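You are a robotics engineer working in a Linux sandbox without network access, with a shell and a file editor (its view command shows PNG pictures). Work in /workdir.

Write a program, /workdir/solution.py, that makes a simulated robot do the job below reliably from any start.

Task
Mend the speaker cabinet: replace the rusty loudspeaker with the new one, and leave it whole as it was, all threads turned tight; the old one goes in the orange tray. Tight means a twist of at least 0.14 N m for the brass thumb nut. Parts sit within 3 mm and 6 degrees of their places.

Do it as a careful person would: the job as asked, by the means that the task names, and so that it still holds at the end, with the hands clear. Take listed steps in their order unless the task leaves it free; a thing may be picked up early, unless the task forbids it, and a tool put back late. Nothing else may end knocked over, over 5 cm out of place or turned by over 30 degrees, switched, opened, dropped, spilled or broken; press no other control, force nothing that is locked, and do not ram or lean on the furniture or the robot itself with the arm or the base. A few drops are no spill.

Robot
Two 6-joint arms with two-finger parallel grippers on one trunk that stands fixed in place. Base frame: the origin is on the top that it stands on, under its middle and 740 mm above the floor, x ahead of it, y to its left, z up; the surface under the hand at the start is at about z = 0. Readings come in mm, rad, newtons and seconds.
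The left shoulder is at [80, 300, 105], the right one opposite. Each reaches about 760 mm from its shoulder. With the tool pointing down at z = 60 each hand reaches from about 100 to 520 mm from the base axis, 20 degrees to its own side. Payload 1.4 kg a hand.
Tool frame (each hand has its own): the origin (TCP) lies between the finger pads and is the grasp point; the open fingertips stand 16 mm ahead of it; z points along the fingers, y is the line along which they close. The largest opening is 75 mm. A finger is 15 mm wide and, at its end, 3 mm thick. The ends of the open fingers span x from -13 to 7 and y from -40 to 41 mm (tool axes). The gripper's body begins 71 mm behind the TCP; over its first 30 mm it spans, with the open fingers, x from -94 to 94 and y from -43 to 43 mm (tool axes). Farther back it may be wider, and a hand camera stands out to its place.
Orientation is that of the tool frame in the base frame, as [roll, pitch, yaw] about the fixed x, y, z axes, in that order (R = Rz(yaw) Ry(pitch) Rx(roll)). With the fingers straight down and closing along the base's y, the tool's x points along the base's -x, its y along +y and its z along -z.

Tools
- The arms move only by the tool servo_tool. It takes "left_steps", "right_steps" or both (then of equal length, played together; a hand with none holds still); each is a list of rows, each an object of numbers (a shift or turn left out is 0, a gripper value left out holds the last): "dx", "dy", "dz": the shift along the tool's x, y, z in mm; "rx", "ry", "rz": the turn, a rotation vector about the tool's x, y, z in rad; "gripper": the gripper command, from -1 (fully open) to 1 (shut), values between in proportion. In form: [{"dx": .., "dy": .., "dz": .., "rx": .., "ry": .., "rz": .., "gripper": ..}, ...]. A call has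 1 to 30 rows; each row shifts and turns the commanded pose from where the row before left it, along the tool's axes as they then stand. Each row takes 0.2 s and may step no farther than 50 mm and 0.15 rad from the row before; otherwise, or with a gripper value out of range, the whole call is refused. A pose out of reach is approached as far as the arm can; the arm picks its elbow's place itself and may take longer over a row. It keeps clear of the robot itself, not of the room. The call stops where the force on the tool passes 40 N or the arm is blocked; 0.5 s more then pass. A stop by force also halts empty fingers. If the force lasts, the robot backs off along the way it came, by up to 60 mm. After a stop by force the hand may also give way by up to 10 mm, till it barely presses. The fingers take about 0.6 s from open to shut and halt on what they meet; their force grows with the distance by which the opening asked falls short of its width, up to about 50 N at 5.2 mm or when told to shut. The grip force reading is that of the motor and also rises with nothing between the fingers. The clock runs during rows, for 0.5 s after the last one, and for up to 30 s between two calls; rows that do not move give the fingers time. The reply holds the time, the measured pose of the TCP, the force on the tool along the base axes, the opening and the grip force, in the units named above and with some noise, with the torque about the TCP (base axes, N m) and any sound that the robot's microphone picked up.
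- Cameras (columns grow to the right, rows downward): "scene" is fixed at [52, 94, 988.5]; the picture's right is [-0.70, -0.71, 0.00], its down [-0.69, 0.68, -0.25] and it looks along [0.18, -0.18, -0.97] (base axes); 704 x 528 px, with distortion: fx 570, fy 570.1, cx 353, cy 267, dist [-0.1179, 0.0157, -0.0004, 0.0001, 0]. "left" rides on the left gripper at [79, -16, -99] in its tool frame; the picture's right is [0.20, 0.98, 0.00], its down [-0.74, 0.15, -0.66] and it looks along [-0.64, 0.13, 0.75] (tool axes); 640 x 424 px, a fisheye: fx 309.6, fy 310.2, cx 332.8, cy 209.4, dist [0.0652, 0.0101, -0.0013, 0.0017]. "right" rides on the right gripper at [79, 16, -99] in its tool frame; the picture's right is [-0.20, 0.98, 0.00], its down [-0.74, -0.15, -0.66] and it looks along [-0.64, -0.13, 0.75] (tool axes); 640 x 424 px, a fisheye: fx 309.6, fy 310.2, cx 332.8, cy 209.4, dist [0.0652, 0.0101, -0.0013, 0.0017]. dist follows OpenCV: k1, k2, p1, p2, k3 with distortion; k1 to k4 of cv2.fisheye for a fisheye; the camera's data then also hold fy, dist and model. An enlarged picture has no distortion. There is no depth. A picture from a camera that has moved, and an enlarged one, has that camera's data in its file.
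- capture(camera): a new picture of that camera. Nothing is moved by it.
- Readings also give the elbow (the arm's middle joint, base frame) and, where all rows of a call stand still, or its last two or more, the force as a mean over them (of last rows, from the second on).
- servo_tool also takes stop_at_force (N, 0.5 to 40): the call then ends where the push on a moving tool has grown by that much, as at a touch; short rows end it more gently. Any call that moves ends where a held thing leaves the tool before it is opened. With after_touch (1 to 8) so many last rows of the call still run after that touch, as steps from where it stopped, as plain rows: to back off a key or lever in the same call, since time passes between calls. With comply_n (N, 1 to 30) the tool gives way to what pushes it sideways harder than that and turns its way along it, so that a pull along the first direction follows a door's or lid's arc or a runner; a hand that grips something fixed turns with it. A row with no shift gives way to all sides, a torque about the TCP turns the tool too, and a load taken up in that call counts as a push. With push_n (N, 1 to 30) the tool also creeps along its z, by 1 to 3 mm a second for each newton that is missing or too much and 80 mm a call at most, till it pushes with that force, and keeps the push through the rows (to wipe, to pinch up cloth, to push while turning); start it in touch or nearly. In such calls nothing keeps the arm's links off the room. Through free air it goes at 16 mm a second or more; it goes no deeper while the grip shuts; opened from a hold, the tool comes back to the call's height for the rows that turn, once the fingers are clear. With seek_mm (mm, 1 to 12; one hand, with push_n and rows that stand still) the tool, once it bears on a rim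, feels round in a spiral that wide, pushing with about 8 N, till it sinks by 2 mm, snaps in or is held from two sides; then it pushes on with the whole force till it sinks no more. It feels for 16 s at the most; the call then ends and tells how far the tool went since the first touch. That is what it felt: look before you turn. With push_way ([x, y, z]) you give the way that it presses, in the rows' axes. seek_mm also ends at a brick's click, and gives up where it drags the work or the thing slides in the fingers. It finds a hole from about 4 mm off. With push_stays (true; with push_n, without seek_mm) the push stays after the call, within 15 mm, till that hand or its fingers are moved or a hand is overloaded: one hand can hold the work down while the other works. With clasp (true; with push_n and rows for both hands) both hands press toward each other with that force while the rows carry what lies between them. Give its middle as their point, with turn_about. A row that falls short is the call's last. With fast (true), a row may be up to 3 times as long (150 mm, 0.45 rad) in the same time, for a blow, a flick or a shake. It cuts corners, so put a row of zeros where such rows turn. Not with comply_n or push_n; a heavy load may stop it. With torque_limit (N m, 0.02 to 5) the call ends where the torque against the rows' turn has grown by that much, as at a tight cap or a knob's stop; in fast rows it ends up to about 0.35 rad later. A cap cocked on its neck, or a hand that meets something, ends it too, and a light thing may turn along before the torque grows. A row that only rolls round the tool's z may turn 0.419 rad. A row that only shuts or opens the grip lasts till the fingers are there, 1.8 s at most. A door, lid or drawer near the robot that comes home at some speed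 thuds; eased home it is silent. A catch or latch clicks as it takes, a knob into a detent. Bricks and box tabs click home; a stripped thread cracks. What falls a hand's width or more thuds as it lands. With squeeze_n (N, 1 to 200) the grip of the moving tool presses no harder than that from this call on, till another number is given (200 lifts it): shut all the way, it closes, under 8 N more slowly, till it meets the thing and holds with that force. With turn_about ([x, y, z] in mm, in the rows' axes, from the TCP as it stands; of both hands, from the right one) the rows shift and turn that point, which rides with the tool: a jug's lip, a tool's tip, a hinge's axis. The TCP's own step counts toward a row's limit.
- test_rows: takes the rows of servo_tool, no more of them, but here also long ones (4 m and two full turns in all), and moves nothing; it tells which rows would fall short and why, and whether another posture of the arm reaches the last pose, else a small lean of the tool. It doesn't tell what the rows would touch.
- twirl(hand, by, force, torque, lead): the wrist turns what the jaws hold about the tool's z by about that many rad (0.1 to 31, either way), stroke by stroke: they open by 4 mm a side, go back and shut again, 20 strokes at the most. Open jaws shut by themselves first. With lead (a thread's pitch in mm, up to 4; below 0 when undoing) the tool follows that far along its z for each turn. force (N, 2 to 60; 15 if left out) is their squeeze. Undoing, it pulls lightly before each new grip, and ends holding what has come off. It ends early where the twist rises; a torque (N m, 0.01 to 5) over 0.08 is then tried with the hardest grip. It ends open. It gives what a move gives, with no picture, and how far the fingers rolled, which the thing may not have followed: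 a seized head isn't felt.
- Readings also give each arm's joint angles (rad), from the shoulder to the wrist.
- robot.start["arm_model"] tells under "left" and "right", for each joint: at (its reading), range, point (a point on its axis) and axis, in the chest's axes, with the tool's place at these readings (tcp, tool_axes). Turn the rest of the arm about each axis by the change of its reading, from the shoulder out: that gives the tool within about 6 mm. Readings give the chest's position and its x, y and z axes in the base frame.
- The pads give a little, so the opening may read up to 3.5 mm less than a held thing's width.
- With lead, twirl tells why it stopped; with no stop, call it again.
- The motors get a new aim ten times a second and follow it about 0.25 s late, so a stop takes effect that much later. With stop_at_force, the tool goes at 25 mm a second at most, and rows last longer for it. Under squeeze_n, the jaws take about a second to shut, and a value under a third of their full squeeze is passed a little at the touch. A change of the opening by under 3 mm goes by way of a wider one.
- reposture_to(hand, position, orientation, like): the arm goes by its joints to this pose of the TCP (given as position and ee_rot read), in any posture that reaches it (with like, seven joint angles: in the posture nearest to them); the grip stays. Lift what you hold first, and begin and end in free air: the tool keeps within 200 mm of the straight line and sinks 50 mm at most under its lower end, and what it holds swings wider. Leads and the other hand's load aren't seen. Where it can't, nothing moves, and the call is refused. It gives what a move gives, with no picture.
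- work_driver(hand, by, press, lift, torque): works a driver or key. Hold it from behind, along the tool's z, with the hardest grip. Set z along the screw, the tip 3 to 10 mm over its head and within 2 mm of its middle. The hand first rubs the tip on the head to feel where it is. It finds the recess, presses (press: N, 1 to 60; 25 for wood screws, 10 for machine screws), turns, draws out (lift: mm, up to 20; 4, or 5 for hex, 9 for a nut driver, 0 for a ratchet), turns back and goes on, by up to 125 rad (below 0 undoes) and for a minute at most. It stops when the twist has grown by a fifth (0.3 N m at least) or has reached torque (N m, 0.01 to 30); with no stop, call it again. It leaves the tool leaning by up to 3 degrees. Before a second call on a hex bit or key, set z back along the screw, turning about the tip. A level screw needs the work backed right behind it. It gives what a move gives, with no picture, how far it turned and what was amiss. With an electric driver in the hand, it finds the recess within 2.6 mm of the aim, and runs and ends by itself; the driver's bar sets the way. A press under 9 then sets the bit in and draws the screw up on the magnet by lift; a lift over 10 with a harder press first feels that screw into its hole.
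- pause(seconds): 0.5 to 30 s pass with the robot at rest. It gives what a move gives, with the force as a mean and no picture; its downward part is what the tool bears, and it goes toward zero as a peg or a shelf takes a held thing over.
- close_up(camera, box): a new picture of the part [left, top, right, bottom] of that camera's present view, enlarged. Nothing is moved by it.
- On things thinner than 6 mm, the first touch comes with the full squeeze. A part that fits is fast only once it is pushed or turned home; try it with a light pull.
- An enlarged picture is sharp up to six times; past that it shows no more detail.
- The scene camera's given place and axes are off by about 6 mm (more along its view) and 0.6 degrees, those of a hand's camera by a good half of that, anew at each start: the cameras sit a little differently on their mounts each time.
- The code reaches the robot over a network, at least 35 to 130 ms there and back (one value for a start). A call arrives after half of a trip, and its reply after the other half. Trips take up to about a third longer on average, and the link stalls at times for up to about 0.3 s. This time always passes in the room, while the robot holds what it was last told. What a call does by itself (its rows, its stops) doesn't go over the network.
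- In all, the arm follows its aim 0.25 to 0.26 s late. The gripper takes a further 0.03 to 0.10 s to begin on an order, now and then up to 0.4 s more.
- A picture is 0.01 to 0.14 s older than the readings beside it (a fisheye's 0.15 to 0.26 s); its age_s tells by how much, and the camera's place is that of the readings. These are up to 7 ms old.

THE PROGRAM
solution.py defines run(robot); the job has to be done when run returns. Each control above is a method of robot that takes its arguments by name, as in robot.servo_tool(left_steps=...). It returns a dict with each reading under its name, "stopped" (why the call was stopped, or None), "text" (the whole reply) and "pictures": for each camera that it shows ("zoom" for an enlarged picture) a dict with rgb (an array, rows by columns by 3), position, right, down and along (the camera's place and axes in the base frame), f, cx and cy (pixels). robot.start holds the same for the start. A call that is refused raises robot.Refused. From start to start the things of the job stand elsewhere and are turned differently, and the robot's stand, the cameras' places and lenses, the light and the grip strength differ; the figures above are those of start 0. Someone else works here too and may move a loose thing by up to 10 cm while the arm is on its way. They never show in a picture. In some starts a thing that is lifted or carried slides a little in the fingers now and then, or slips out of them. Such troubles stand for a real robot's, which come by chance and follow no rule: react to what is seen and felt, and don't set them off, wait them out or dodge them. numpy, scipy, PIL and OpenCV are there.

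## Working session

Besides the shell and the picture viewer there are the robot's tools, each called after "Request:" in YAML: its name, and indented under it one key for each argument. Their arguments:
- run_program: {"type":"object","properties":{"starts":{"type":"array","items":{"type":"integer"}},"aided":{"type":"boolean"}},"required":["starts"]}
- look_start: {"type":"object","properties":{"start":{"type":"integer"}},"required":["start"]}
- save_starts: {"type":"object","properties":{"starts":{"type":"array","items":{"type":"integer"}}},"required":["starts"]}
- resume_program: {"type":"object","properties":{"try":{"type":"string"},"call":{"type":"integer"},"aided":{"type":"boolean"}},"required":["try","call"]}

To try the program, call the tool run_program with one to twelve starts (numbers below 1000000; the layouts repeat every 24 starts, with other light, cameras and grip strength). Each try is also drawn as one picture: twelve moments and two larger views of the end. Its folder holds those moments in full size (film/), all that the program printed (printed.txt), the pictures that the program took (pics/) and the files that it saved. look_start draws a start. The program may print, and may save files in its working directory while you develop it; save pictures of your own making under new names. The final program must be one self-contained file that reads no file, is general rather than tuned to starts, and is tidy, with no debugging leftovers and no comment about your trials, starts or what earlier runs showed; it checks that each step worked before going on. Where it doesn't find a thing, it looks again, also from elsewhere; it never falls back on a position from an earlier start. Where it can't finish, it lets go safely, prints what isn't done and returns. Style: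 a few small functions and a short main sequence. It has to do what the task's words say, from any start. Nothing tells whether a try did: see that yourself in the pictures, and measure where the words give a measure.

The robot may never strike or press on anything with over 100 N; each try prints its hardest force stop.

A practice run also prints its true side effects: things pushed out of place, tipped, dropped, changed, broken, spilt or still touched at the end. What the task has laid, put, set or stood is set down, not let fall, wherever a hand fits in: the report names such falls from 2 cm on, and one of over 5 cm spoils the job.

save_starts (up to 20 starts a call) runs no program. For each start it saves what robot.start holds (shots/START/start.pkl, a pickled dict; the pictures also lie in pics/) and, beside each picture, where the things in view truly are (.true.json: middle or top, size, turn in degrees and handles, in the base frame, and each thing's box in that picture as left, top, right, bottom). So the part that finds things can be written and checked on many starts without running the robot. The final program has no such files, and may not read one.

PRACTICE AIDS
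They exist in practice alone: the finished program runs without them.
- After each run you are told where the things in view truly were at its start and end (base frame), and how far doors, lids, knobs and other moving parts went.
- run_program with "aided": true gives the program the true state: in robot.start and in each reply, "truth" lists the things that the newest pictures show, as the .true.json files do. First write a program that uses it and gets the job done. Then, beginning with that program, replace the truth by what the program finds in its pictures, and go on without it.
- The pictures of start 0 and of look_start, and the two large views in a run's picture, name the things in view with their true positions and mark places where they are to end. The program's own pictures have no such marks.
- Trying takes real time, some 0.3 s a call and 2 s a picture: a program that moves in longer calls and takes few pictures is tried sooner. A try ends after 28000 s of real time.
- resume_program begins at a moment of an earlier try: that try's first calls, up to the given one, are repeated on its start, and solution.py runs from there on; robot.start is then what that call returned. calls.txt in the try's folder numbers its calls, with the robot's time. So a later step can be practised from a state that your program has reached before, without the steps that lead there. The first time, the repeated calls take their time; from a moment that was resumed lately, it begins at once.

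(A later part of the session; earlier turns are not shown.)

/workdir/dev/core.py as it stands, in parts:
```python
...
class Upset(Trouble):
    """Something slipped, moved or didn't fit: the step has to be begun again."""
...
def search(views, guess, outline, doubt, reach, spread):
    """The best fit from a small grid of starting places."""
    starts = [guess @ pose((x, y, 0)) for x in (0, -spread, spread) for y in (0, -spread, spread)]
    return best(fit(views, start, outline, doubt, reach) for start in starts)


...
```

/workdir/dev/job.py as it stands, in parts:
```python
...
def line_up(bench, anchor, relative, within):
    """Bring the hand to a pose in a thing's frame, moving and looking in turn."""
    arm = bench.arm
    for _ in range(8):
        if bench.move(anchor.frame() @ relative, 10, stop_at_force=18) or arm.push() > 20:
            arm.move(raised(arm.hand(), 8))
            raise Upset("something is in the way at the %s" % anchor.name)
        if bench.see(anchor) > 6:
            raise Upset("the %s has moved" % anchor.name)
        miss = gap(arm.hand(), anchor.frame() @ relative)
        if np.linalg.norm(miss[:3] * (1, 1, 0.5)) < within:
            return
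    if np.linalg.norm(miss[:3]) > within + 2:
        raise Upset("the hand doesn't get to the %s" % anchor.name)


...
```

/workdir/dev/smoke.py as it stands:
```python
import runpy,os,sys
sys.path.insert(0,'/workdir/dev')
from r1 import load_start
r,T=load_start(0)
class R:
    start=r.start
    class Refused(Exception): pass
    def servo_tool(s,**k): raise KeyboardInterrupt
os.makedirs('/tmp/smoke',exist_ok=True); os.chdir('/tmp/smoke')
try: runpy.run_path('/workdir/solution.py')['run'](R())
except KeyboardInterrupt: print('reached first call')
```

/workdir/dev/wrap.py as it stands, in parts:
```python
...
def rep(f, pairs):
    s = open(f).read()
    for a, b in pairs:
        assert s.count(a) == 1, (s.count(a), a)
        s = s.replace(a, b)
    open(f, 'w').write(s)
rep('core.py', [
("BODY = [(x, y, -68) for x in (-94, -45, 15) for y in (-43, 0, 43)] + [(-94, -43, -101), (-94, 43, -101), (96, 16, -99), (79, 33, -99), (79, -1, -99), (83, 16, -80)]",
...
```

Request:
run_program:
  starts: [136,137,138,139,140,141,142,143,144,145,146,147]

```text
start 136: the program ran to its end; ended at 1063 s after 947 calls; force stops 0; side effects: none; picture: runs/038_start136/film.png
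truly, at the start (base frame, mm): speaker cabinet middle [211.0, -116.0, 36.0], turned -76.0 degrees; new loudspeaker middle [364.0, -330.0, 19.0], turned -82.0 degrees; clamp bar middle [211.0, -116.0, 53.0], turned -76.0 degrees; brass thumb nut middle [196.0, -57.0, 64.0], turned -76.0 degrees; brass thumb nut middle [225.0, -174.0, 64.0], turned -76.0 degrees; rusty loudspeaker middle [211.0, -116.0, 30.0], turned -76.0 degrees; orange tray top [285.0, 97.0, 4.0], turned -90.0 degrees; purple coil middle [412.0, 300.0, 36.0], turned -80.0 degrees; fuse plug middle [348.0, 300.0, 23.0], turned -90.0 degrees; green coil middle [476.0, 300.0, 36.0], turned -65.0 degrees; black fluted knob middle [412.0, 230.0, 30.0], turned -90.0 degrees; voltage plug middle [348.0, 230.0, 23.0], turned -90.0 degrees; yellow coil middle [476.0, 230.0, 36.0], turned -110.0 degrees; coil block middle [350.0, 265.0, 10.0], turned -90.0 degrees; dial bulb middle [284.0, 300.0, 27.0], turned -90.0 degrees; dial bulb middle [284.0, 230.0, 27.0], turned -90.0 degrees
truly, at the end (base frame, mm): speaker cabinet middle [213.0, -115.0, 36.0], turned -77.0 degrees; new loudspeaker middle [213.0, -116.0, 30.0], turned -78.0 degrees; clamp bar middle [213.0, -116.0, 53.0], turned -77.0 degrees; brass thumb nut middle [199.0, -57.0, 64.0], turned 89.0 degrees; brass thumb nut middle [226.0, -173.0, 64.0], turned 84.0 degrees; rusty loudspeaker middle [285.0, 97.0, 23.0], turned -90.0 degrees; orange tray top [285.0, 97.0, 4.0], turned -90.0 degrees; purple coil middle [412.0, 300.0, 36.0], turned -80.0 degrees; fuse plug middle [348.0, 300.0, 23.0], turned -90.0 degrees; green coil middle [476.0, 300.0, 36.0], turned -65.0 degrees; black fluted knob middle [412.0, 230.0, 30.0], turned -90.0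 degrees; voltage plug middle [348.0, 230.0, 23.0], turned -90.0 degrees; yellow coil middle [476.0, 230.0, 36.0], turned -110.0 degrees; coil block middle [350.0, 265.0, 10.0], turned -90.0 degrees; dial bulb middle [284.0, 300.0, 27.0], turned -90.0 degrees; dial bulb middle [284.0, 230.0, 27.0], turned -90.0 degrees

start 137: the program ran to its end; ended at 1062 s after 892 calls; force stops 0; side effects: none; picture: runs/038_start137/film.png
truly, at the start (base frame, mm): speaker cabinet middle [315.0, -316.0, 36.0], turned -83.0 degrees; new loudspeaker middle [234.0, -508.0, 19.0], turned -116.0 degrees; clamp bar middle [315.0, -316.0, 53.0], turned -83.0 degrees; brass thumb nut middle [307.0, -257.0, 64.0], turned -83.0 degrees; brass thumb nut middle [323.0, -376.0, 64.0], turned -83.0 degrees; rusty loudspeaker middle [315.0, -316.0, 30.0], turned -83.0 degrees; orange tray top [235.0, -103.0, 4.0], turned -90.0 degrees; loudspeaker leaflet middle [531.0, -363.0, 133.0], turned -93.0 degrees; valve radio chassis middle [250.0, 320.0, 44.0], turned -90.0 degrees; valve chassis leaflet middle [584.0, 320.0, 133.0], turned -90.0 degrees; green coil middle [426.0, 100.0, 36.0], turned -65.0 degrees; purple coil middle [362.0, 100.0, 36.0], turned -80.0 degrees; fuse plug middle [298.0, 100.0, 23.0], turned -90.0 degrees; coil block middle [300.0, 65.0, 10.0], turned -90.0 degrees; yellow coil middle [426.0, 30.0, 36.0], turned -110.0 degrees; orange tray middle [235.0, -103.0, 13.0], turned -90.0 degrees
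truly, at the end (base frame, mm): speaker cabinet middle [321.0, -313.0, 36.0], turned -85.0 degrees; new loudspeaker middle [320.0, -313.0, 30.0], turned -87.0 degrees; clamp bar middle [321.0, -312.0, 53.0], turned -86.0 degrees; brass thumb nut middle [316.0, -253.0, 64.0], turned -23.0 degrees; brass thumb nut middle [326.0, -373.0, 64.0], turned 73.0 degrees; rusty loudspeaker middle [235.0, -103.0, 23.0], turned 45.0 degrees; orange tray top [235.0, -103.0, 4.0], turned -90.0 degrees; valve radio chassis middle [250.0, 320.0, 44.0], turned -90.0 degrees; valve chassis leaflet middle [584.0, 320.0, 133.0], turned -90.0 degrees; orange tray middle [235.0, -103.0, 13.0], turned -90.0 degrees; green coil middle [426.0, 100.0, 36.0], turned -65.0 degrees; purple coil middle [362.0, 100.0, 36.0], turned -80.0 degrees; fuse plug middle [298.0, 100.0, 23.0], turned -90.0 degrees; dial bulb middle [234.0, 100.0, 27.0], turned -90.0 degrees; coil block middle [300.0, 65.0, 10.0], turned -90.0 degrees; yellow coil middle [426.0, 30.0, 36.0], turned -110.0 degrees
Starting over: the clamp bar has moved

start 138: the program ran to its end; ended at 1084 s after 929 calls; force stops 0; side effects: none; picture: runs/038_start138/film.png
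truly, at the start (base frame, mm): speaker cabinet middle [346.0, -202.0, 36.0], turned -102.0 degrees; new loudspeaker middle [201.0, -398.0, 19.0], turned 67.0 degrees; clamp bar middle [346.0, -202.0, 53.0], turned -102.0 degrees; brass thumb nut middle [359.0, -143.0, 64.0], turned -102.0 degrees; brass thumb nut middle [334.0, -261.0, 64.0], turned -102.0 degrees; rusty loudspeaker middle [346.0, -202.0, 30.0], turned -102.0 degrees; orange tray top [285.0, -3.0, 4.0], turned -90.0 degrees; purple coil middle [412.0, 200.0, 36.0], turned -80.0 degrees; fuse plug middle [348.0, 200.0, 23.0], turned -90.0 degrees; green coil middle [476.0, 200.0, 36.0], turned -65.0 degrees; valve radio chassis middle [300.0, 420.0, 44.0], turned -90.0 degrees; dial bulb middle [284.0, 200.0, 27.0], turned -90.0 degrees; coil block middle [350.0, 165.0, 10.0], turned -90.0 degrees; black fluted knob middle [412.0, 130.0, 30.0], turned -90.0 degrees; voltage plug middle [348.0, 130.0, 23.0], turned -90.0 degrees; yellow coil middle [476.0, 130.0, 36.0], turned -110.0 degrees
truly, at the end (base frame, mm): speaker cabinet middle [347.0, -202.0, 36.0], turned -102.0 degrees; new loudspeaker middle [347.0, -202.0, 30.0], turned 77.0 degrees; clamp bar middle [347.0, -203.0, 53.0], turned -102.0 degrees; brass thumb nut middle [360.0, -143.0, 64.0], turned 110.0 degrees; brass thumb nut middle [334.0, -261.0, 64.0], turned 157.0 degrees; rusty loudspeaker middle [285.0, -3.0, 23.0], turned -135.0 degrees; orange tray top [285.0, -3.0, 4.0], turned -90.0 degrees; purple coil middle [412.0, 200.0, 36.0], turned -80.0 degrees; fuse plug middle [348.0, 200.0, 23.0], turned -90.0 degrees; green coil middle [476.0, 200.0, 36.0], turned -65.0 degrees; valve radio chassis middle [300.0, 420.0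, 44.0], turned -90.0 degrees; dial bulb middle [284.0, 200.0, 27.0], turned -90.0 degrees; coil block middle [350.0, 165.0, 10.0], turned -90.0 degrees; black fluted knob middle [412.0, 130.0, 30.0], turned -90.0 degrees; voltage plug middle [348.0, 130.0, 23.0], turned -90.0 degrees; yellow coil middle [476.0, 130.0, 36.0], turned -110.0 degrees
Starting over: the hand doesn't get to the cabinet
Starting over: the thumb nut has moved

start 139: the program ran to its end; ended at 1052 s after 931 calls; force stops 0; side effects: none; picture: runs/038_start139/film.png
truly, at the start (base frame, mm): speaker cabinet middle [273.0, -292.0, 36.0], turned -93.0 degrees; new loudspeaker middle [152.0, -484.0, 19.0], turned -124.0 degrees; clamp bar middle [273.0, -292.0, 53.0], turned -93.0 degrees; brass thumb nut middle [276.0, -232.0, 64.0], turned -93.0 degrees; brass thumb nut middle [269.0, -352.0, 64.0], turned -93.0 degrees; rusty loudspeaker middle [273.0, -292.0, 30.0], turned -93.0 degrees; orange tray top [285.0, -103.0, 4.0], turned -90.0 degrees; valve radio chassis middle [300.0, 320.0, 44.0], turned -90.0 degrees; loudspeaker leaflet middle [534.0, -340.0, 133.0], turned -78.0 degrees; purple coil middle [412.0, 100.0, 36.0], turned -80.0 degrees; fuse plug middle [348.0, 100.0, 23.0], turned -90.0 degrees; green coil middle [476.0, 100.0, 36.0], turned -65.0 degrees; valve chassis leaflet middle [634.0, 320.0, 133.0], turned -90.0 degrees; dial bulb middle [284.0, 100.0, 27.0], turned -90.0 degrees; orange tray middle [285.0, -103.0, 13.0], turned -90.0 degrees; coil block middle [350.0, 65.0, 10.0], turned -90.0 degrees
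truly, at the end (base frame, mm): speaker cabinet middle [274.0, -291.0, 36.0], turned -94.0 degrees; new loudspeaker middle [273.0, -291.0, 30.0], turned 25.0 degrees; clamp bar middle [274.0, -292.0, 53.0], turned -94.0 degrees; brass thumb nut middle [278.0, -231.0, 64.0], turned 72.0 degrees; brass thumb nut middle [270.0, -351.0, 64.0], turned 68.0 degrees; rusty loudspeaker middle [285.0, -102.0, 23.0], turned -134.0 degrees; orange tray top [285.0, -103.0, 4.0], turned -90.0 degrees; valve radio chassis middle [300.0, 320.0, 44.0], turned -90.0 degrees; orange tray middle [285.0, -103.0, 13.0], turned -90.0 degrees; purple coil middle [412.0, 100.0, 36.0], turned -80.0 degrees; fuse plug middle [348.0, 100.0, 23.0], turned -90.0 degrees; green coil middle [476.0, 100.0, 36.0], turned -65.0 degrees; valve chassis leaflet middle [634.0, 320.0, 133.0], turned -90.0 degrees; dial bulb middle [284.0, 100.0, 27.0], turned -90.0 degrees; coil block middle [350.0, 65.0, 10.0], turned -90.0 degrees; brown fluted knob middle [220.0, 100.0, 30.0], turned -90.0 degrees

start 140: the program ran to its end; ended at 1091 s after 960 calls; force stops 0; side effects: none; picture: runs/038_start140/film.png
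truly, at the start (base frame, mm): speaker cabinet middle [331.0, -190.0, 36.0], turned -89.0 degrees; new loudspeaker middle [178.0, -434.0, 19.0], turned -74.0 degrees; clamp bar middle [331.0, -190.0, 53.0], turned -89.0 degrees; brass thumb nut middle [330.0, -130.0, 64.0], turned -89.0 degrees; brass thumb nut middle [332.0, -250.0, 64.0], turned -89.0 degrees; rusty loudspeaker middle [331.0, -190.0, 30.0], turned -89.0 degrees; orange tray top [285.0, -3.0, 4.0], turned -90.0 degrees; purple coil middle [412.0, 200.0, 36.0], turned -80.0 degrees; fuse plug middle [348.0, 200.0, 23.0], turned -90.0 degrees; green coil middle [476.0, 200.0, 36.0], turned -65.0 degrees; loudspeaker leaflet middle [573.0, -288.0, 133.0], turned -85.0 degrees; valve radio chassis middle [300.0, 420.0, 44.0], turned -90.0 degrees; dial bulb middle [284.0, 200.0, 27.0], turned -90.0 degrees; coil block middle [350.0, 165.0, 10.0], turned -90.0 degrees; black fluted knob middle [412.0, 130.0, 30.0], turned -90.0 degrees; voltage plug middle [348.0, 130.0, 23.0], turned -90.0 degrees
truly, at the end (base frame, mm): speaker cabinet middle [332.0, -189.0, 36.0], turned -90.0 degrees; new loudspeaker middle [333.0, -189.0, 30.0], turned 27.0 degrees; clamp bar middle [333.0, -189.0, 53.0], turned -90.0 degrees; brass thumb nut middle [332.0, -129.0, 64.0], turned 26.0 degrees; brass thumb nut middle [333.0, -249.0, 64.0], turned 73.0 degrees; rusty loudspeaker middle [285.0, -2.0, 23.0], turned -90.0 degrees; orange tray top [285.0, -3.0, 4.0], turned -90.0 degrees; purple coil middle [412.0, 200.0, 36.0], turned -80.0 degrees; fuse plug middle [348.0, 200.0, 23.0], turned -90.0 degrees; green coil middle [476.0, 200.0, 36.0], turned -65.0 degrees; valve radio chassis middle [300.0, 420.0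, 44.0], turned -90.0 degrees; dial bulb middle [284.0, 200.0, 27.0], turned -90.0 degrees; coil block middle [350.0, 165.0, 10.0], turned -90.0 degrees; black fluted knob middle [412.0, 130.0, 30.0], turned -90.0 degrees; voltage plug middle [348.0, 130.0, 23.0], turned -90.0 degrees; yellow coil middle [476.0, 130.0, 36.0], turned -110.0 degrees
Starting over: the rusty loudspeaker slipped out of the fingers
Starting over: the new loudspeaker doesn't sit in its place

start 141: the program ran to its end; ended at 1047 s after 919 calls; force stops 0; side effects: none; picture: runs/038_start141/film.png
truly, at the start (base frame, mm): speaker cabinet middle [303.0, -98.0, 36.0], turned -86.0 degrees; new loudspeaker middle [373.0, -330.0, 19.0], turned -129.0 degrees; clamp bar middle [303.0, -98.0, 53.0], turned -86.0 degrees; brass thumb nut middle [299.0, -38.0, 64.0], turned -86.0 degrees; brass thumb nut middle [307.0, -158.0, 64.0], turned -86.0 degrees; rusty loudspeaker middle [303.0, -98.0, 30.0], turned -86.0 degrees; orange tray top [285.0, 97.0, 4.0], turned -90.0 degrees; purple coil middle [412.0, 300.0, 36.0], turned -80.0 degrees; fuse plug middle [348.0, 300.0, 23.0], turned -90.0 degrees; green coil middle [476.0, 300.0, 36.0], turned -65.0 degrees; black fluted knob middle [412.0, 230.0, 30.0], turned -90.0 degrees; voltage plug middle [348.0, 230.0, 23.0], turned -90.0 degrees; yellow coil middle [476.0, 230.0, 36.0], turned -110.0 degrees; coil block middle [350.0, 265.0, 10.0], turned -90.0 degrees; dial bulb middle [284.0, 300.0, 27.0], turned -90.0 degrees; dial bulb middle [284.0, 230.0, 27.0], turned -90.0 degrees
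truly, at the end (base frame, mm): speaker cabinet middle [304.0, -99.0, 36.0], turned -86.0 degrees; new loudspeaker middle [303.0, -98.0, 30.0], turned -27.0 degrees; clamp bar middle [304.0, -99.0, 53.0], turned -86.0 degrees; brass thumb nut middle [300.0, -39.0, 64.0], turned 83.0 degrees; brass thumb nut middle [308.0, -158.0, 64.0], turned 81.0 degrees; rusty loudspeaker middle [286.0, 97.0, 23.0], turned -135.0 degrees; orange tray top [285.0, 97.0, 4.0], turned -90.0 degrees; purple coil middle [412.0, 300.0, 36.0], turned -80.0 degrees; fuse plug middle [348.0, 300.0, 23.0], turned -90.0 degrees; green coil middle [476.0, 300.0, 36.0], turned -65.0 degrees; black fluted knob middle [412.0, 230.0, 30.0], turned -90.0 degrees; voltage plug middle [348.0, 230.0, 23.0], turned -90.0 degrees; coil block middle [350.0, 265.0, 10.0], turned -90.0 degrees; yellow coil middle [476.0, 230.0, 36.0], turned -110.0 degrees; dial bulb middle [284.0, 300.0, 27.0], turned -90.0 degrees; dial bulb middle [284.0, 230.0, 27.0], turned -90.0 degrees

start 142: the program ran to its end; ended at 1086 s after 944 calls; force stops 0; side effects: none; picture: runs/038_start142/film.png
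truly, at the start (base frame, mm): speaker cabinet middle [265.0, -356.0, 36.0], turned -103.0 degrees; new loudspeaker middle [176.0, -551.0, 19.0], turned -16.0 degrees; clamp bar middle [265.0, -356.0, 53.0], turned -103.0 degrees; brass thumb nut middle [278.0, -297.0, 64.0], turned -103.0 degrees; brass thumb nut middle [251.0, -414.0, 64.0], turned -103.0 degrees; rusty loudspeaker middle [265.0, -356.0, 30.0], turned -103.0 degrees; orange tray top [285.0, -103.0, 4.0], turned -90.0 degrees; valve radio chassis middle [300.0, 320.0, 44.0], turned -90.0 degrees; loudspeaker leaflet middle [532.0, -248.0, 133.0], turned -97.0 degrees; purple coil middle [412.0, 100.0, 36.0], turned -80.0 degrees; fuse plug middle [348.0, 100.0, 23.0], turned -90.0 degrees; green coil middle [476.0, 100.0, 36.0], turned -65.0 degrees; valve chassis leaflet middle [634.0, 320.0, 133.0], turned -90.0 degrees; dial bulb middle [284.0, 100.0, 27.0], turned -90.0 degrees; orange tray middle [285.0, -103.0, 13.0], turned -90.0 degrees; coil block middle [350.0, 65.0, 10.0], turned -90.0 degrees
truly, at the end (base frame, mm): speaker cabinet middle [264.0, -355.0, 36.0], turned -103.0 degrees; new loudspeaker middle [264.0, -356.0, 30.0], turned 18.0 degrees; clamp bar middle [264.0, -356.0, 53.0], turned -103.0 degrees; brass thumb nut middle [278.0, -297.0, 64.0], turned 66.0 degrees; brass thumb nut middle [250.0, -414.0, 64.0], turned 62.0 degrees; rusty loudspeaker middle [284.0, -103.0, 23.0], turned 45.0 degrees; orange tray top [285.0, -103.0, 4.0], turned -90.0 degrees; valve radio chassis middle [300.0, 320.0, 44.0], turned -90.0 degrees; orange tray middle [285.0, -103.0, 13.0], turned -90.0 degrees; purple coil middle [412.0, 100.0, 36.0], turned -80.0 degrees; fuse plug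 middle [348.0, 100.0, 23.0], turned -90.0 degrees; green coil middle [476.0, 100.0, 36.0], turned -65.0 degrees; valve chassis leaflet middle [634.0, 320.0, 133.0], turned -90.0 degrees; dial bulb middle [284.0, 100.0, 27.0], turned -90.0 degrees; coil block middle [350.0, 65.0, 10.0], turned -90.0 degrees; loudspeaker leaflet middle [532.0, -248.0, 133.0], turned -97.0 degrees

start 143: the program ran to its end; ended at 1045 s after 957 calls; force stops 0; side effects: none; picture: runs/038_start143/film.png
truly, at the start (base frame, mm): speaker cabinet middle [314.0, -97.0, 36.0], turned -84.0 degrees; new loudspeaker middle [269.0, -332.0, 19.0], turned -131.0 degrees; clamp bar middle [314.0, -97.0, 53.0], turned -84.0 degrees; brass thumb nut middle [308.0, -38.0, 64.0], turned -84.0 degrees; brass thumb nut middle [320.0, -157.0, 64.0], turned -84.0 degrees; rusty loudspeaker middle [314.0, -97.0, 30.0], turned -84.0 degrees; orange tray top [285.0, 97.0, 4.0], turned -90.0 degrees; purple coil middle [412.0, 300.0, 36.0], turned -80.0 degrees; fuse plug middle [348.0, 300.0, 23.0], turned -90.0 degrees; green coil middle [476.0, 300.0, 36.0], turned -65.0 degrees; black fluted knob middle [412.0, 230.0, 30.0], turned -90.0 degrees; voltage plug middle [348.0, 230.0, 23.0], turned -90.0 degrees; yellow coil middle [476.0, 230.0, 36.0], turned -110.0 degrees; coil block middle [350.0, 265.0, 10.0], turned -90.0 degrees; dial bulb middle [284.0, 300.0, 27.0], turned -90.0 degrees; dial bulb middle [284.0, 230.0, 27.0], turned -90.0 degrees
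truly, at the end (base frame, mm): speaker cabinet middle [315.0, -97.0, 36.0], turned -85.0 degrees; new loudspeaker middle [315.0, -97.0, 30.0], turned -25.0 degrees; clamp bar middle [315.0, -97.0, 53.0], turned -85.0 degrees; brass thumb nut middle [309.0, -37.0, 64.0], turned 86.0 degrees; brass thumb nut middle [320.0, -157.0, 64.0], turned 34.0 degrees; rusty loudspeaker middle [286.0, 97.0, 23.0], turned -90.0 degrees; orange tray top [285.0, 97.0, 4.0], turned -90.0 degrees; purple coil middle [412.0, 300.0, 36.0], turned -80.0 degrees; fuse plug middle [348.0, 300.0, 23.0], turned -90.0 degrees; green coil middle [476.0, 300.0, 36.0], turned -65.0 degrees; black fluted knob middle [412.0, 230.0, 30.0], turned -90.0 degrees; voltage plug middle [348.0, 230.0, 23.0], turned -90.0 degrees; yellow coil middle [476.0, 230.0, 36.0], turned -110.0 degrees; coil block middle [350.0, 265.0, 10.0], turned -90.0 degrees; dial bulb middle [284.0, 300.0, 27.0], turned -90.0 degrees; dial bulb middle [284.0, 230.0, 27.0], turned -90.0 degrees
Starting over: the clamp bar has moved
Starting over: the hand doesn't get to the cabinet

start 144: the program ran to its end; ended at 1055 s after 893 calls; force stops 0; side effects: none; picture: runs/038_start144/film.png
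truly, at the start (base frame, mm): speaker cabinet middle [289.0, -101.0, 36.0], turned -78.0 degrees; new loudspeaker middle [229.0, -344.0, 19.0], turned 179.0 degrees; clamp bar middle [289.0, -101.0, 53.0], turned -78.0 degrees; brass thumb nut middle [277.0, -42.0, 64.0], turned -78.0 degrees; brass thumb nut middle [301.0, -160.0, 64.0], turned -78.0 degrees; rusty loudspeaker middle [289.0, -101.0, 30.0], turned -78.0 degrees; orange tray top [285.0, 97.0, 4.0], turned -90.0 degrees; purple coil middle [412.0, 300.0, 36.0], turned -80.0 degrees; fuse plug middle [348.0, 300.0, 23.0], turned -90.0 degrees; green coil middle [476.0, 300.0, 36.0], turned -65.0 degrees; black fluted knob middle [412.0, 230.0, 30.0], turned -90.0 degrees; voltage plug middle [348.0, 230.0, 23.0], turned -90.0 degrees; coil block middle [350.0, 265.0, 10.0], turned -90.0 degrees; yellow coil middle [476.0, 230.0, 36.0], turned -110.0 degrees; dial bulb middle [284.0, 300.0, 27.0], turned -90.0 degrees; dial bulb middle [284.0, 230.0, 27.0], turned -90.0 degrees
truly, at the end (base frame, mm): speaker cabinet middle [289.0, -102.0, 36.0], turned -78.0 degrees; new loudspeaker middle [289.0, -100.0, 30.0], turned -79.0 degrees; clamp bar middle [289.0, -102.0, 53.0], turned -78.0 degrees; brass thumb nut middle [277.0, -43.0, 64.0], turned 90.0 degrees; brass thumb nut middle [301.0, -160.0, 64.0], turned 92.0 degrees; rusty loudspeaker middle [285.0, 97.0, 23.0], turned -135.0 degrees; orange tray top [285.0, 97.0, 4.0], turned -90.0 degrees; purple coil middle [412.0, 300.0, 36.0], turned -80.0 degrees; fuse plug middle [348.0, 300.0, 23.0], turned -90.0 degrees; green coil middle [476.0, 300.0, 36.0], turned -65.0 degrees; black fluted knob middle [412.0, 230.0, 30.0], turned -90.0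 degrees; voltage plug middle [348.0, 230.0, 23.0], turned -90.0 degrees; coil block middle [350.0, 265.0, 10.0], turned -90.0 degrees; yellow coil middle [476.0, 230.0, 36.0], turned -110.0 degrees; dial bulb middle [284.0, 300.0, 27.0], turned -90.0 degrees; dial bulb middle [284.0, 230.0, 27.0], turned -90.0 degrees
Starting over: the thumb nut slipped out of the fingers

start 145: the program ran to its end; ended at 1013 s after 874 calls; force stops 0; side effects: none; picture: runs/038_start145/film.png
truly, at the start (base frame, mm): speaker cabinet middle [323.0, -352.0, 36.0], turned -87.0 degrees; new loudspeaker middle [402.0, -574.0, 19.0], turned 57.0 degrees; clamp bar middle [323.0, -352.0, 53.0], turned -87.0 degrees; brass thumb nut middle [320.0, -292.0, 64.0], turned -87.0 degrees; brass thumb nut middle [326.0, -412.0, 64.0], turned -87.0 degrees; rusty loudspeaker middle [323.0, -352.0, 30.0], turned -87.0 degrees; orange tray top [285.0, -153.0, 4.0], turned -90.0 degrees; valve radio chassis middle [300.0, 270.0, 44.0], turned -90.0 degrees; valve chassis leaflet middle [634.0, 270.0, 133.0], turned -90.0 degrees; purple coil middle [412.0, 50.0, 36.0], turned -80.0 degrees; fuse plug middle [348.0, 50.0, 23.0], turned -90.0 degrees; green coil middle [476.0, 50.0, 36.0], turned -65.0 degrees; dial bulb middle [284.0, 50.0, 27.0], turned -90.0 degrees; coil block middle [350.0, 15.0, 10.0], turned -90.0 degrees; brown fluted knob middle [220.0, 50.0, 30.0], turned -90.0 degrees; black fluted knob middle [412.0, -20.0, 30.0], turned -90.0 degrees
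truly, at the end (base frame, mm): speaker cabinet middle [325.0, -351.0, 36.0], turned -88.0 degrees; new loudspeaker middle [324.0, -352.0, 30.0], turned 151.0 degrees; clamp bar middle [325.0, -351.0, 53.0], turned -89.0 degrees; brass thumb nut middle [323.0, -291.0, 64.0], turned 77.0 degrees; brass thumb nut middle [327.0, -411.0, 64.0], turned -13.0 degrees; rusty loudspeaker middle [285.0, -152.0, 23.0], turned 45.0 degrees; orange tray top [285.0, -153.0, 4.0], turned -90.0 degrees; valve radio chassis middle [300.0, 270.0, 44.0], turned -90.0 degrees; orange tray middle [285.0, -153.0, 13.0], turned -90.0 degrees; valve chassis leaflet middle [634.0, 270.0, 133.0], turned -90.0 degrees; purple coil middle [412.0, 50.0, 36.0], turned -80.0 degrees; brown fluted knob middle [220.0, -20.0, 30.0], turned -90.0 degrees; dial bulb middle [284.0, -20.0, 27.0], turned -90.0 degrees; fuse plug middle [348.0, 50.0, 23.0], turned -90.0 degrees; green coil middle [476.0, 50.0, 36.0], turned -65.0 degrees; voltage plug middle [348.0, -20.0, 23.0], turned -90.0 degrees

start 146: the program ran to its end; ended at 1056 s after 922 calls; force stops 0; side effects: none; picture: runs/038_start146/film.png
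truly, at the start (base frame, mm): speaker cabinet middle [234.0, -351.0, 36.0], turned -97.0 degrees; new loudspeaker middle [207.0, -583.0, 19.0], turned -92.0 degrees; clamp bar middle [234.0, -351.0, 53.0], turned -97.0 degrees; brass thumb nut middle [241.0, -292.0, 64.0], turned -97.0 degrees; brass thumb nut middle [227.0, -411.0, 64.0], turned -97.0 degrees; rusty loudspeaker middle [234.0, -351.0, 30.0], turned -97.0 degrees; orange tray top [235.0, -153.0, 4.0], turned -90.0 degrees; loudspeaker leaflet middle [535.0, -303.0, 133.0], turned -89.0 degrees; valve radio chassis middle [250.0, 270.0, 44.0], turned -90.0 degrees; valve chassis leaflet middle [584.0, 270.0, 133.0], turned -90.0 degrees; orange tray middle [235.0, -153.0, 13.0], turned -90.0 degrees; green coil middle [426.0, 50.0, 36.0], turned -65.0 degrees; purple coil middle [362.0, 50.0, 36.0], turned -80.0 degrees; fuse plug middle [298.0, 50.0, 23.0], turned -90.0 degrees; yellow coil middle [426.0, -20.0, 36.0], turned -110.0 degrees; black fluted knob middle [362.0, -20.0, 30.0], turned -90.0 degrees
truly, at the end (base frame, mm): speaker cabinet middle [235.0, -347.0, 36.0], turned -96.0 degrees; new loudspeaker middle [236.0, -347.0, 30.0], turned -97.0 degrees; clamp bar middle [235.0, -347.0, 53.0], turned -96.0 degrees; brass thumb nut middle [241.0, -288.0, 64.0], turned 76.0 degrees; brass thumb nut middle [229.0, -407.0, 64.0], turned 72.0 degrees; rusty loudspeaker middle [234.0, -154.0, 23.0], turned 46.0 degrees; orange tray top [235.0, -153.0, 4.0], turned -90.0 degrees; orange tray middle [235.0, -153.0, 13.0], turned -90.0 degrees; valve radio chassis middle [250.0, 270.0, 44.0], turned -90.0 degrees; valve chassis leaflet middle [584.0, 270.0, 133.0], turned -90.0 degrees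; dial bulb middle [234.0, -20.0, 27.0], turned -90.0 degrees; green coil middle [426.0, 50.0, 36.0], turned -65.0 degrees; purple coil middle [362.0, 50.0, 36.0], turned -80.0 degrees; voltage plug middle [298.0, -20.0, 23.0], turned -90.0 degrees; brown fluted knob middle [170.0, -20.0, 30.0], turned -90.0 degrees; black fluted knob middle [362.0, -20.0, 30.0], turned -90.0 degrees

start 147: the program ran to its end; ended at 1069 s after 911 calls; force stops 0; side effects: none; picture: runs/038_start147/film.png
truly, at the start (base frame, mm): speaker cabinet middle [246.0, -111.0, 36.0], turned -86.0 degrees; new loudspeaker middle [250.0, -330.0, 19.0], turned 177.0 degrees; clamp bar middle [246.0, -111.0, 53.0], turned -86.0 degrees; brass thumb nut middle [242.0, -51.0, 64.0], turned -86.0 degrees; brass thumb nut middle [250.0, -171.0, 64.0], turned -86.0 degrees; rusty loudspeaker middle [246.0, -111.0, 30.0], turned -86.0 degrees; orange tray top [285.0, 97.0, 4.0], turned -90.0 degrees; purple coil middle [412.0, 300.0, 36.0], turned -80.0 degrees; fuse plug middle [348.0, 300.0, 23.0], turned -90.0 degrees; green coil middle [476.0, 300.0, 36.0], turned -65.0 degrees; black fluted knob middle [412.0, 230.0, 30.0], turned -90.0 degrees; voltage plug middle [348.0, 230.0, 23.0], turned -90.0 degrees; yellow coil middle [476.0, 230.0, 36.0], turned -110.0 degrees; coil block middle [350.0, 265.0, 10.0], turned -90.0 degrees; dial bulb middle [284.0, 300.0, 27.0], turned -90.0 degrees; dial bulb middle [284.0, 230.0, 27.0], turned -90.0 degrees
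truly, at the end (base frame, mm): speaker cabinet middle [245.0, -111.0, 36.0], turned -87.0 degrees; new loudspeaker middle [244.0, -110.0, 30.0], turned -87.0 degrees; clamp bar middle [244.0, -112.0, 53.0], turned -87.0 degrees; brass thumb nut middle [242.0, -51.0, 64.0], turned 121.0 degrees; brass thumb nut middle [249.0, -171.0, 64.0], turned 36.0 degrees; rusty loudspeaker middle [286.0, 97.0, 23.0], turned -91.0 degrees; orange tray top [285.0, 97.0, 4.0], turned -90.0 degrees; purple coil middle [412.0, 300.0, 36.0], turned -80.0 degrees; fuse plug middle [348.0, 300.0, 23.0], turned -90.0 degrees; green coil middle [476.0, 300.0, 36.0], turned -65.0 degrees; black fluted knob middle [412.0, 230.0, 30.0], turned -90.0 degrees; voltage plug middle [348.0, 230.0, 23.0], turned -90.0 degrees; coil block middle [350.0, 265.0, 10.0], turned -90.0 degrees; yellow coil middle [476.0, 230.0, 36.0], turned -110.0 degrees; dial bulb middle [284.0, 300.0, 27.0], turned -90.0 degrees; dial bulb middle [284.0, 230.0, 27.0], turned -90.0 degrees
```

```bash
cd /workdir; cat > dev/sum.sh <<'E'
#!/bin/bash
cd /workdir/runs; grep "!\|\* \|Error\|? \|> hunt\|> swivel" $1_*/trace.txt | sed 's/trace.txt//' | cut -c5-190 | head -${2:-60}; grep -h " end " $1_*/trace.txt | awk '{printf "%d ", $5}'; echo; grep -h " tighten" $1_*/trace.txt | sed 's/.*tighten//; s/[][,]//g' | awk '{printf "%.2f ", ($(NF-2)+$(NF-1)+$NF)/3-$1}'; echo
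E
chmod +x dev/sum.sh; dev/sum.sh 038
```

```text
start137/: 610.8  508   ! line_up the clamp bar has moved
start137/: 610.8  508  ! pick the clamp bar has moved
start137/: 617.2  524   ?  row 3 (row 3: the arm would meet the robot's body; short by 5.0 mm and 0.0 rad; n
start138/: 629.7  537   ! line_up the hand doesn't get to the cabinet
start138/: 629.7  537  ! put the hand doesn't get to the cabinet
start138/: 868.8  747   ! line_up the thumb nut has moved
start138/: 868.8  747  ! pick the thumb nut has moved
start140/: 508.2  427   * ['stopped in row 5 (right hand): the held thing left the tool; the commanded pose is now the measured one'] [0.8, 0.4, 1.4]
start140/: 510.1  427  ! put the rusty loudspeaker slipped out of the fingers
start140/: 512.2  429   > hunt rusty
start140/: 640.5  567   > hunt new
start143/: 582.2  515   ! line_up the clamp bar has moved
start143/: 582.2  515  ! pick the clamp bar has moved
start143/: 670.1  639   ! line_up the hand doesn't get to the cabinet
start143/: 670.1  639  ! put the hand doesn't get to the cabinet
start144/: 642.8  562  ! put the thumb nut slipped out of the fingers
start144/: 642.8  563   * ['stopped in row 1 (right hand): the held thing left the tool; the commanded pose is now the measured one'] [0.1, -0.2, -0.4]
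start144/: 645.0  564   > hunt nut
start147/: 863.2  747  * ["right hand out of reach, approached as far as the arm can: row 1 (row 1: the arm can't take that pose from this posture; short by 0.0 mm and 0.052 rad)"] [-0.3
24 16 21 19 20 21 21 17 12 13 20 17 
0.24 0.27 0.27 0.27 0.25 0.26 0.26 0.29 0.26 0.25 0.26 0.28 0.26 0.24 0.25 0.26 0.31 0.27 0.26 0.25 0.26 0.25 0.26 0.26 
```

```bash
cd /workdir/runs; awk '$2>=420 && $2<=445' 038_start140/trace.txt | cut -c1-220; echo; awk '$2>=552 && $2<=580' 038_start140/trace.txt | cut -c1-260; echo;  awk '$2>=553 && $2<=580' 038_start144/trace.txt | cut -c1-220; echo; awk '$2>=740 && $2<=750' 038_start147/trace.txt | cut -c1-220
```

```text
 503.6  421    < spot rusty  =  [0.75, 0.72] [ 332.1 -191.5   11.9  -89.3] 
 503.6  421   < line_up rusty [ 0. -0. 37. -0.] 1 = None [ 0.15 -0.89 -0.46  0.    0.23 -0.29]
 506.2  424   < spot cabinet  0 =  [0.86, 0.86] [ 331.7 -190.9    0.9  -89.4] 
 508.2  426   < spot cabinet  0 =  [0.8, 0.85] [ 331.4 -191.3    1.1  -89.3] 
 508.2  426  < pick rusty [ 0. -0. 37. -0.] = None F [1.4, 0.3, -3.6] Mz 0.0 w 42.9 
 508.2  426  > put Place[0. 0. 4. 0.]
 508.2  427   * ['stopped in row 5 (right hand): the held thing left the tool; the commanded pose is now the measured one'] [0.8, 0.4, 1.4]
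 510.1  427  ! put the rusty loudspeaker slipped out of the fingers
 510.1  427  > find rusty
 512.2  429   > hunt rusty
 515.4  430    < travel [ 269.9 -250.3  111.5 -158.4] = None [-0.41 -0.74  0.01] 
 515.4  431    < spot cabinet  =  [0.81, 0.81] [ 333.  -191.6   -0.5  -89.1] 
 517.1  432    < travel [ 299.9 -205.3  111.5 -158.4] = None [ 2.45  1.81 -0.34] 
 517.1  433    < spot cabinet  =  [0.93, 0.93] [ 331.5 -190.3   -0.2  -88.9] 
 517.1  433    askew [431, 433] ['[ 333. -190.   10.] 2 0.64', '[ 325. -194.   17.] 5 0.60'] cpu 4.8
 523.6  434    < travel [ 266.1 -190.5  136.5 -138.7] = None [-3.05 -2.19  1.44] 
 523.6  435    < spot cabinet  =  [0.93, 0.93] [ 331.2 -190.3   -0.1  -89.1] 
 525.5  436    < travel [ 236.1 -145.5  136.5 -138.7] = None [ 1.4   0.09 -1.27] 
 525.5  437    < spot cabinet  =  [0.92, 0.92] [ 331.8 -190.8   -0.1  -89.3] 
 525.5  437    askew [435, 437] ['[ 330. -191.   13.] 1 0.73', '[ 331. -191.   18.] 6 0.66'] cpu 4.9
 525.5  437   < hunt rusty = True [ 330.3 -190.7   12.1  -89.4] tilt 0 astray False 
 525.5  440  < choose_grasp rusty Place[0. 0. 4. 0.] = [ 0. -0. 37. -0.] skew 0.00 hand z [-0.  0. -1.] y [-1.   -0.01  0.  ] room 23
 525.5  440  > pick rusty [ 0. -0. 37. -0.]
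 536.0  442   < travel [ 330.3 -190.7   49.1  -89.4] = None [ 0.54  0.37 -0.07] 
 536.0  443   < spot rusty  =  [0.85, 0.65] [ 332.4 -191.7   11.9  -89.4] 
 536.9  445    < spot rusty  =  [0.81, 0.83] [ 331.9 -191.4   11.9  -89.4] 
 536.9  445   < line_up rusty [ 0. -0. 82. -0.] 2 = None [-1.02  0.99 -0.97 -0.    0.05  0.17]

 628.9  553    < spot cabinet  =  [0.86, 0.86] [ 331.8 -188.5    1.   -89.5] 
 629.7  555    < spot cabinet  =  [0.86, 0.86] [ 332.1 -188.1    1.3  -89.4] 
 629.7  555   < line_up cabinet [-0.3 -0.4 57.4 14.7] 0.8 = None [ 0.4  -0.01  0.09 -0.07 -0.04 -0.13]
 633.7  559   lower [-0.4 -0.3  7.7]-0.8 [-0.7  0.8  3.2]-1.2 [ 0.1 -0.6  0.4]-0.8 [ 0.4 -0.7 -1.8]6.3
 633.7  560   < spot cabinet  0 =  [0.92, 0.92] [ 332.2 -187.2   -0.   -89.3] 
 633.7  560   > let_go
 638.3  564  < spot cabinet  =  [0.68, 0.67] [ 331.7 -188.2   -0.4  -89.8] 
 638.3  565  < spot new  =  [0.92, 0.92] [ 331.9 -190.9   12.8   87.6] 
 638.3  565  > find new
 640.5  567   > hunt new
 643.9  568    < travel [ 269.6 -248.9  111.5 -158.1] = None [ 0.76  0.09 -0.35] 
 643.9  569    < spot cabinet  =  [0.81, 0.81] [ 332.5 -191.3   -0.3  -89.2] 
 645.6  570    < travel [ 299.6 -203.9  111.5 -158.1] = None [ 0.94 -0.43 -0.14] 
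 645.6  571    < spot cabinet  =  [0.94, 0.94] [ 331.7 -190.2   -0.   -89. ] 
 645.6  571    askew [569, 571] ['[ 334. -189.   10.] 1 0.73', '[ 334. -189.   10.] 1 0.72'] cpu 5.6
 652.9  572    < travel [ 265.8 -189.   136.5 -138.4] = None [-1.55  1.78  0.25] 
 652.9  573    < spot cabinet  =  [0.91, 0.91] [ 331.4 -189.9    0.1  -88.9] 
 654.8  574    < travel [ 235.8 -144.   136.5 -138.4] = None [ 1.6  -1.11  0.73] 
 654.8  575    < spot cabinet  =  [0.93, 0.93] [ 332.  -190.3   -0.1  -89.3] 
 654.8  575    askew [573, 575] ['[ 332. -190.   12.] 1 0.75', '[ 332. -190.   12.] 1 0.75'] cpu 5.5
 654.8  575   < hunt new = True [ 331.7 -189.8   12.1   27.1] tilt 0 astray False 
 654.8  575  ===== bring bar Place[ 0.   0.  49.3  0. ]
 654.8  575  > find bar
 665.4  578   < travel [ 330.7 -344.5  115.   170.7] = None [ 0.27  0.18 -1.68] 
 665.4  579   < spot bar  150 =  [0.81, 0.81] [ 331.3 -344.9   -0.5 -179.5] 

 634.0  554    < spot nut  =  [0.99, 0.99] [ 169.5 -132.    -0.    57.1] 
 634.0  554   < line_up nut [  -0.    -0.    37.5 -112.5] 2 = None [-0.23  0.99  1.32  0.51  0.24 -0.54]
 635.4  556    < spot nut  =  [0.99, 0.99] [ 170.5 -133.2   -0.    57.1] 
 636.3  558    < spot nut  =  [0.99, 0.99] [ 169.9 -132.9   -0.    57.1] 
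 636.3  558   < line_up nut [  -0.    -0.    17.5 -112.5] 1 = None [-0.34  0.73  0.58 -0.11  0.19  0.07]
 641.0  561  < pick nut [  -0.    -0.    17.5 -112.5] = None F [0.0, -0.2, -1.1] Mz -0.01 w 20.4 
 641.0  561  > put Place[-60.    0.   63.2   0. ]
 642.8  562  ! put the thumb nut slipped out of the fingers
 642.8  562  > find nut
 642.8  563   * ['stopped in row 1 (right hand): the held thing left the tool; the commanded pose is now the measured one'] [0.1, -0.2, -0.4]
 645.0  564   > hunt nut
 648.1  565    < travel [ 180.6 -207.   111.5 -123.3] = None [-1.22 -0.73 -0.64] 
 650.4  567    < travel [ 150.6 -162.   111.5 -123.3] = None [2.5  1.   0.91] 
 650.4  568    askew [566, 568] ['[ 172. -124.    1.] 4 0.97', '[ 172. -124.    1.] 4 0.97'] cpu 8.5
 650.4  569    askew [569] ['[ 171. -125.    1.] 1 1.00', '[ 171. -125.    1.] 1 1.00'] cpu 1.3
 650.4  570    askew [570] ['[ 171. -126.    2.] 1 0.72', '[ 232. -156.   43.] 131 0.70'] cpu 1.2
 650.4  571    askew [571] ['[ 270. -202.   27.] 81 0.51', '[ 267. -219.   30.] 96 0.50'] cpu 1.4
 650.4  571   < hunt nut = True [ 171.2 -125.2    0.    57.2] tilt 0 astray False 
 650.4  574  < choose_grasp nut Place[-60.    0.   63.2   0. ] = [  -0.    -0.    17.5 -112.5] skew 0.00 hand z [-0.  0. -1.] y [-0.82 -0.57  0.  ] room 15
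 650.4  574  > pick nut [  -0.    -0.    17.5 -112.5]
 668.2  576   < travel [ 171.2 -125.2   17.5  -55.3] = None [0.17 0.3  0.24] 
 668.2  577   < spot nut  =  [1.0, 1.0] [ 171.4 -124.1   -0.    57.2] 
 671.5  579    < spot nut  =  [0.99, 0.99] [ 172.3 -123.    -0.    57.2] 
 671.5  579   < line_up nut [  -0.    -0.    37.5 -112.5] 2 = None [ 0.99  1.39 -0.22  0.24 -0.23  0.31]

 863.2  746  tighten 0.05 [0.12, 0.14, 0.21, 0.14, 0.26, 0.25, 0.2, 0.26, 0.33, 0.35]
 863.2  747  * ["right hand out of reach, approached as far as the arm can: row 1 (row 1: the arm can't take that pose from this posture; short by 0.0 mm and 0.052 rad)"] [-0.3, -0.7, -1.3]
 864.6  747  ===== put_on nut 60.0
 864.6  747  > find nut
 871.2  750   < travel [ 320.2 -264.   115.  -172.1] = None [ 0.78  0.97 -1.02] 
```

```bash
cd /workdir/dev; cat > o23.py <<'E'
import glob,re,sys,numpy as np,collections
N=collections.defaultdict(list); puts=[]
for f in sorted(glob.glob('/workdir/runs/%s_*/trace.txt'%sys.argv[1])):
    k=0; last=None; n=0
    for l in open(f):
        if '< spot' in l: k+=1; continue
        m=re.search(r'< line_up (\w+) \[.*?\] ([\d.]+) = None \[(.*?)\]',l)
        if m:
            e=np.array(m[3].split(),float); N[m[1],m[2]].append((k,np.linalg.norm(e[:2]))); last=(m[2],e[:3])
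        if '! line_up the hand' in l: N['fail','x'].append((k,0))
        if ' lower ' in l and last:
            z=re.findall(r'\[(.*?)\]([-\d.]+)',l); puts.append((last[0],np.linalg.norm(last[1][:2]),float(z[-1][0].split()[2]),float(z[-1][1]),f[-22:-10]))
        if '> put' in l: last=None
        k=0
for key,v in sorted(N.items()):
    v=np.array(v); print(key,len(v),'iters',np.bincount(v[:,0].astype(int))[1:],'xy',np.percentile(v[:,1],[50,90,100]).round(1))
for aim in ('0.5','0.6','0.8'):
    P=[p for p in puts if p[0]==aim]; print(aim,len(P),'high',[(round(p[1],1),p[2],p[3],p[4][-3:]) for p in P if p[2]>2.5])
E
python3 o23.py '03[78]'
```

```text
('bar', '1') 48 iters [21 14  5  2  6] xy [0.5 0.8 0.9]
('bar', '2') 48 iters [ 2 33 12  1] xy [1.2 1.6 2. ]
('cabinet', '0.5') 55 iters [11  6  4  2  2  6  2 22] xy [0.4 1.2 2. ]
('cabinet', '0.6') 24 iters [2 2 2 6 3 1 1 7] xy [0.4 1.1 1.4]
('cabinet', '0.8') 26 iters [4 2 6 5 6 1 1 1] xy [0.5 0.7 0.8]
('cabinet', '1.5') 96 iters [59 30  6  1] xy [0.8 1.3 1.5]
('cabinet', '2') 109 iters [81 27  1] xy [1.  1.6 1.9]
('fail', 'x') 4 iters [0 0 0 0 0 0 0 4] xy [0. 0. 0.]
('new', '1') 24 iters [9 8 3 1 1 0 0 2] xy [0.6 0.9 1.4]
('new', '2') 24 iters [ 1 18  5] xy [1.2 1.8 1.9]
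('nut', '1') 97 iters [36 39 12  3  3  3  0  1] xy [0.7 0.9 1.2]
('nut', '2') 97 iters [ 4 62 29  2] xy [1.  1.7 1.9]
('rusty', '1') 25 iters [13  7  2  2  1] xy [0.5 0.9 1. ]
('rusty', '2') 25 iters [ 1 23  1] xy [1.  1.5 1.8]
('tray', '2') 24 iters [17  4  3] xy [1.  1.6 1.9]
('tray', '2.5') 24 iters [16  7  1] xy [1.6 2.2 2.4]
0.5 55 high [(np.float64(0.4), 7.7, 13.4, '127'), (np.float64(0.1), 6.4, 19.3, '128'), (np.float64(0.4), 6.1, 20.5, '130'), (np.float64(0.3), 6.6, 9.9, '131'), (np.float64(0.2), 7.0, 9.9, '134'), (np.float64(0.4), 6.0, 21.6, '138'), (np.float64(1.0), 6.4, 21.4, '142')]
0.6 24 high []
0.8 26 high [(np.float64(0.5), 2.9, 10.3, '140')]
```

```bash
cd /workdir/dev; cat > e10.py <<'E'
exec(open('wrap.py').read().split("rep('core.py'")[0])
rep('job.py', [
('''    """Bring the hand to a pose in a thing's frame, moving and looking in turn."""
    arm = bench.arm
    for _ in range(8):
''', '''    """Bring the hand to a pose in a thing's frame, moving and looking in turn, and asking a little less each time."""
    arm = bench.arm
    for count in range(12):
'''),
('''        if np.linalg.norm(miss[:3] * (1, 1, 0.5)) < within:
            return
    if np.linalg.norm(miss[:3]) > within + 2:
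        raise Upset("the hand doesn't get to the %s" % anchor.name)
''', '''        if np.linalg.norm(miss[:3] * (1, 1, 0.5)) < within + (count / 10) ** 2:
            return
    raise Upset("the hand doesn't get to the %s" % anchor.name)
''')])
E
python3 e10.py; ./mk core.py job.py hook.py; python3 smoke.py
```

```text
reached first call
```

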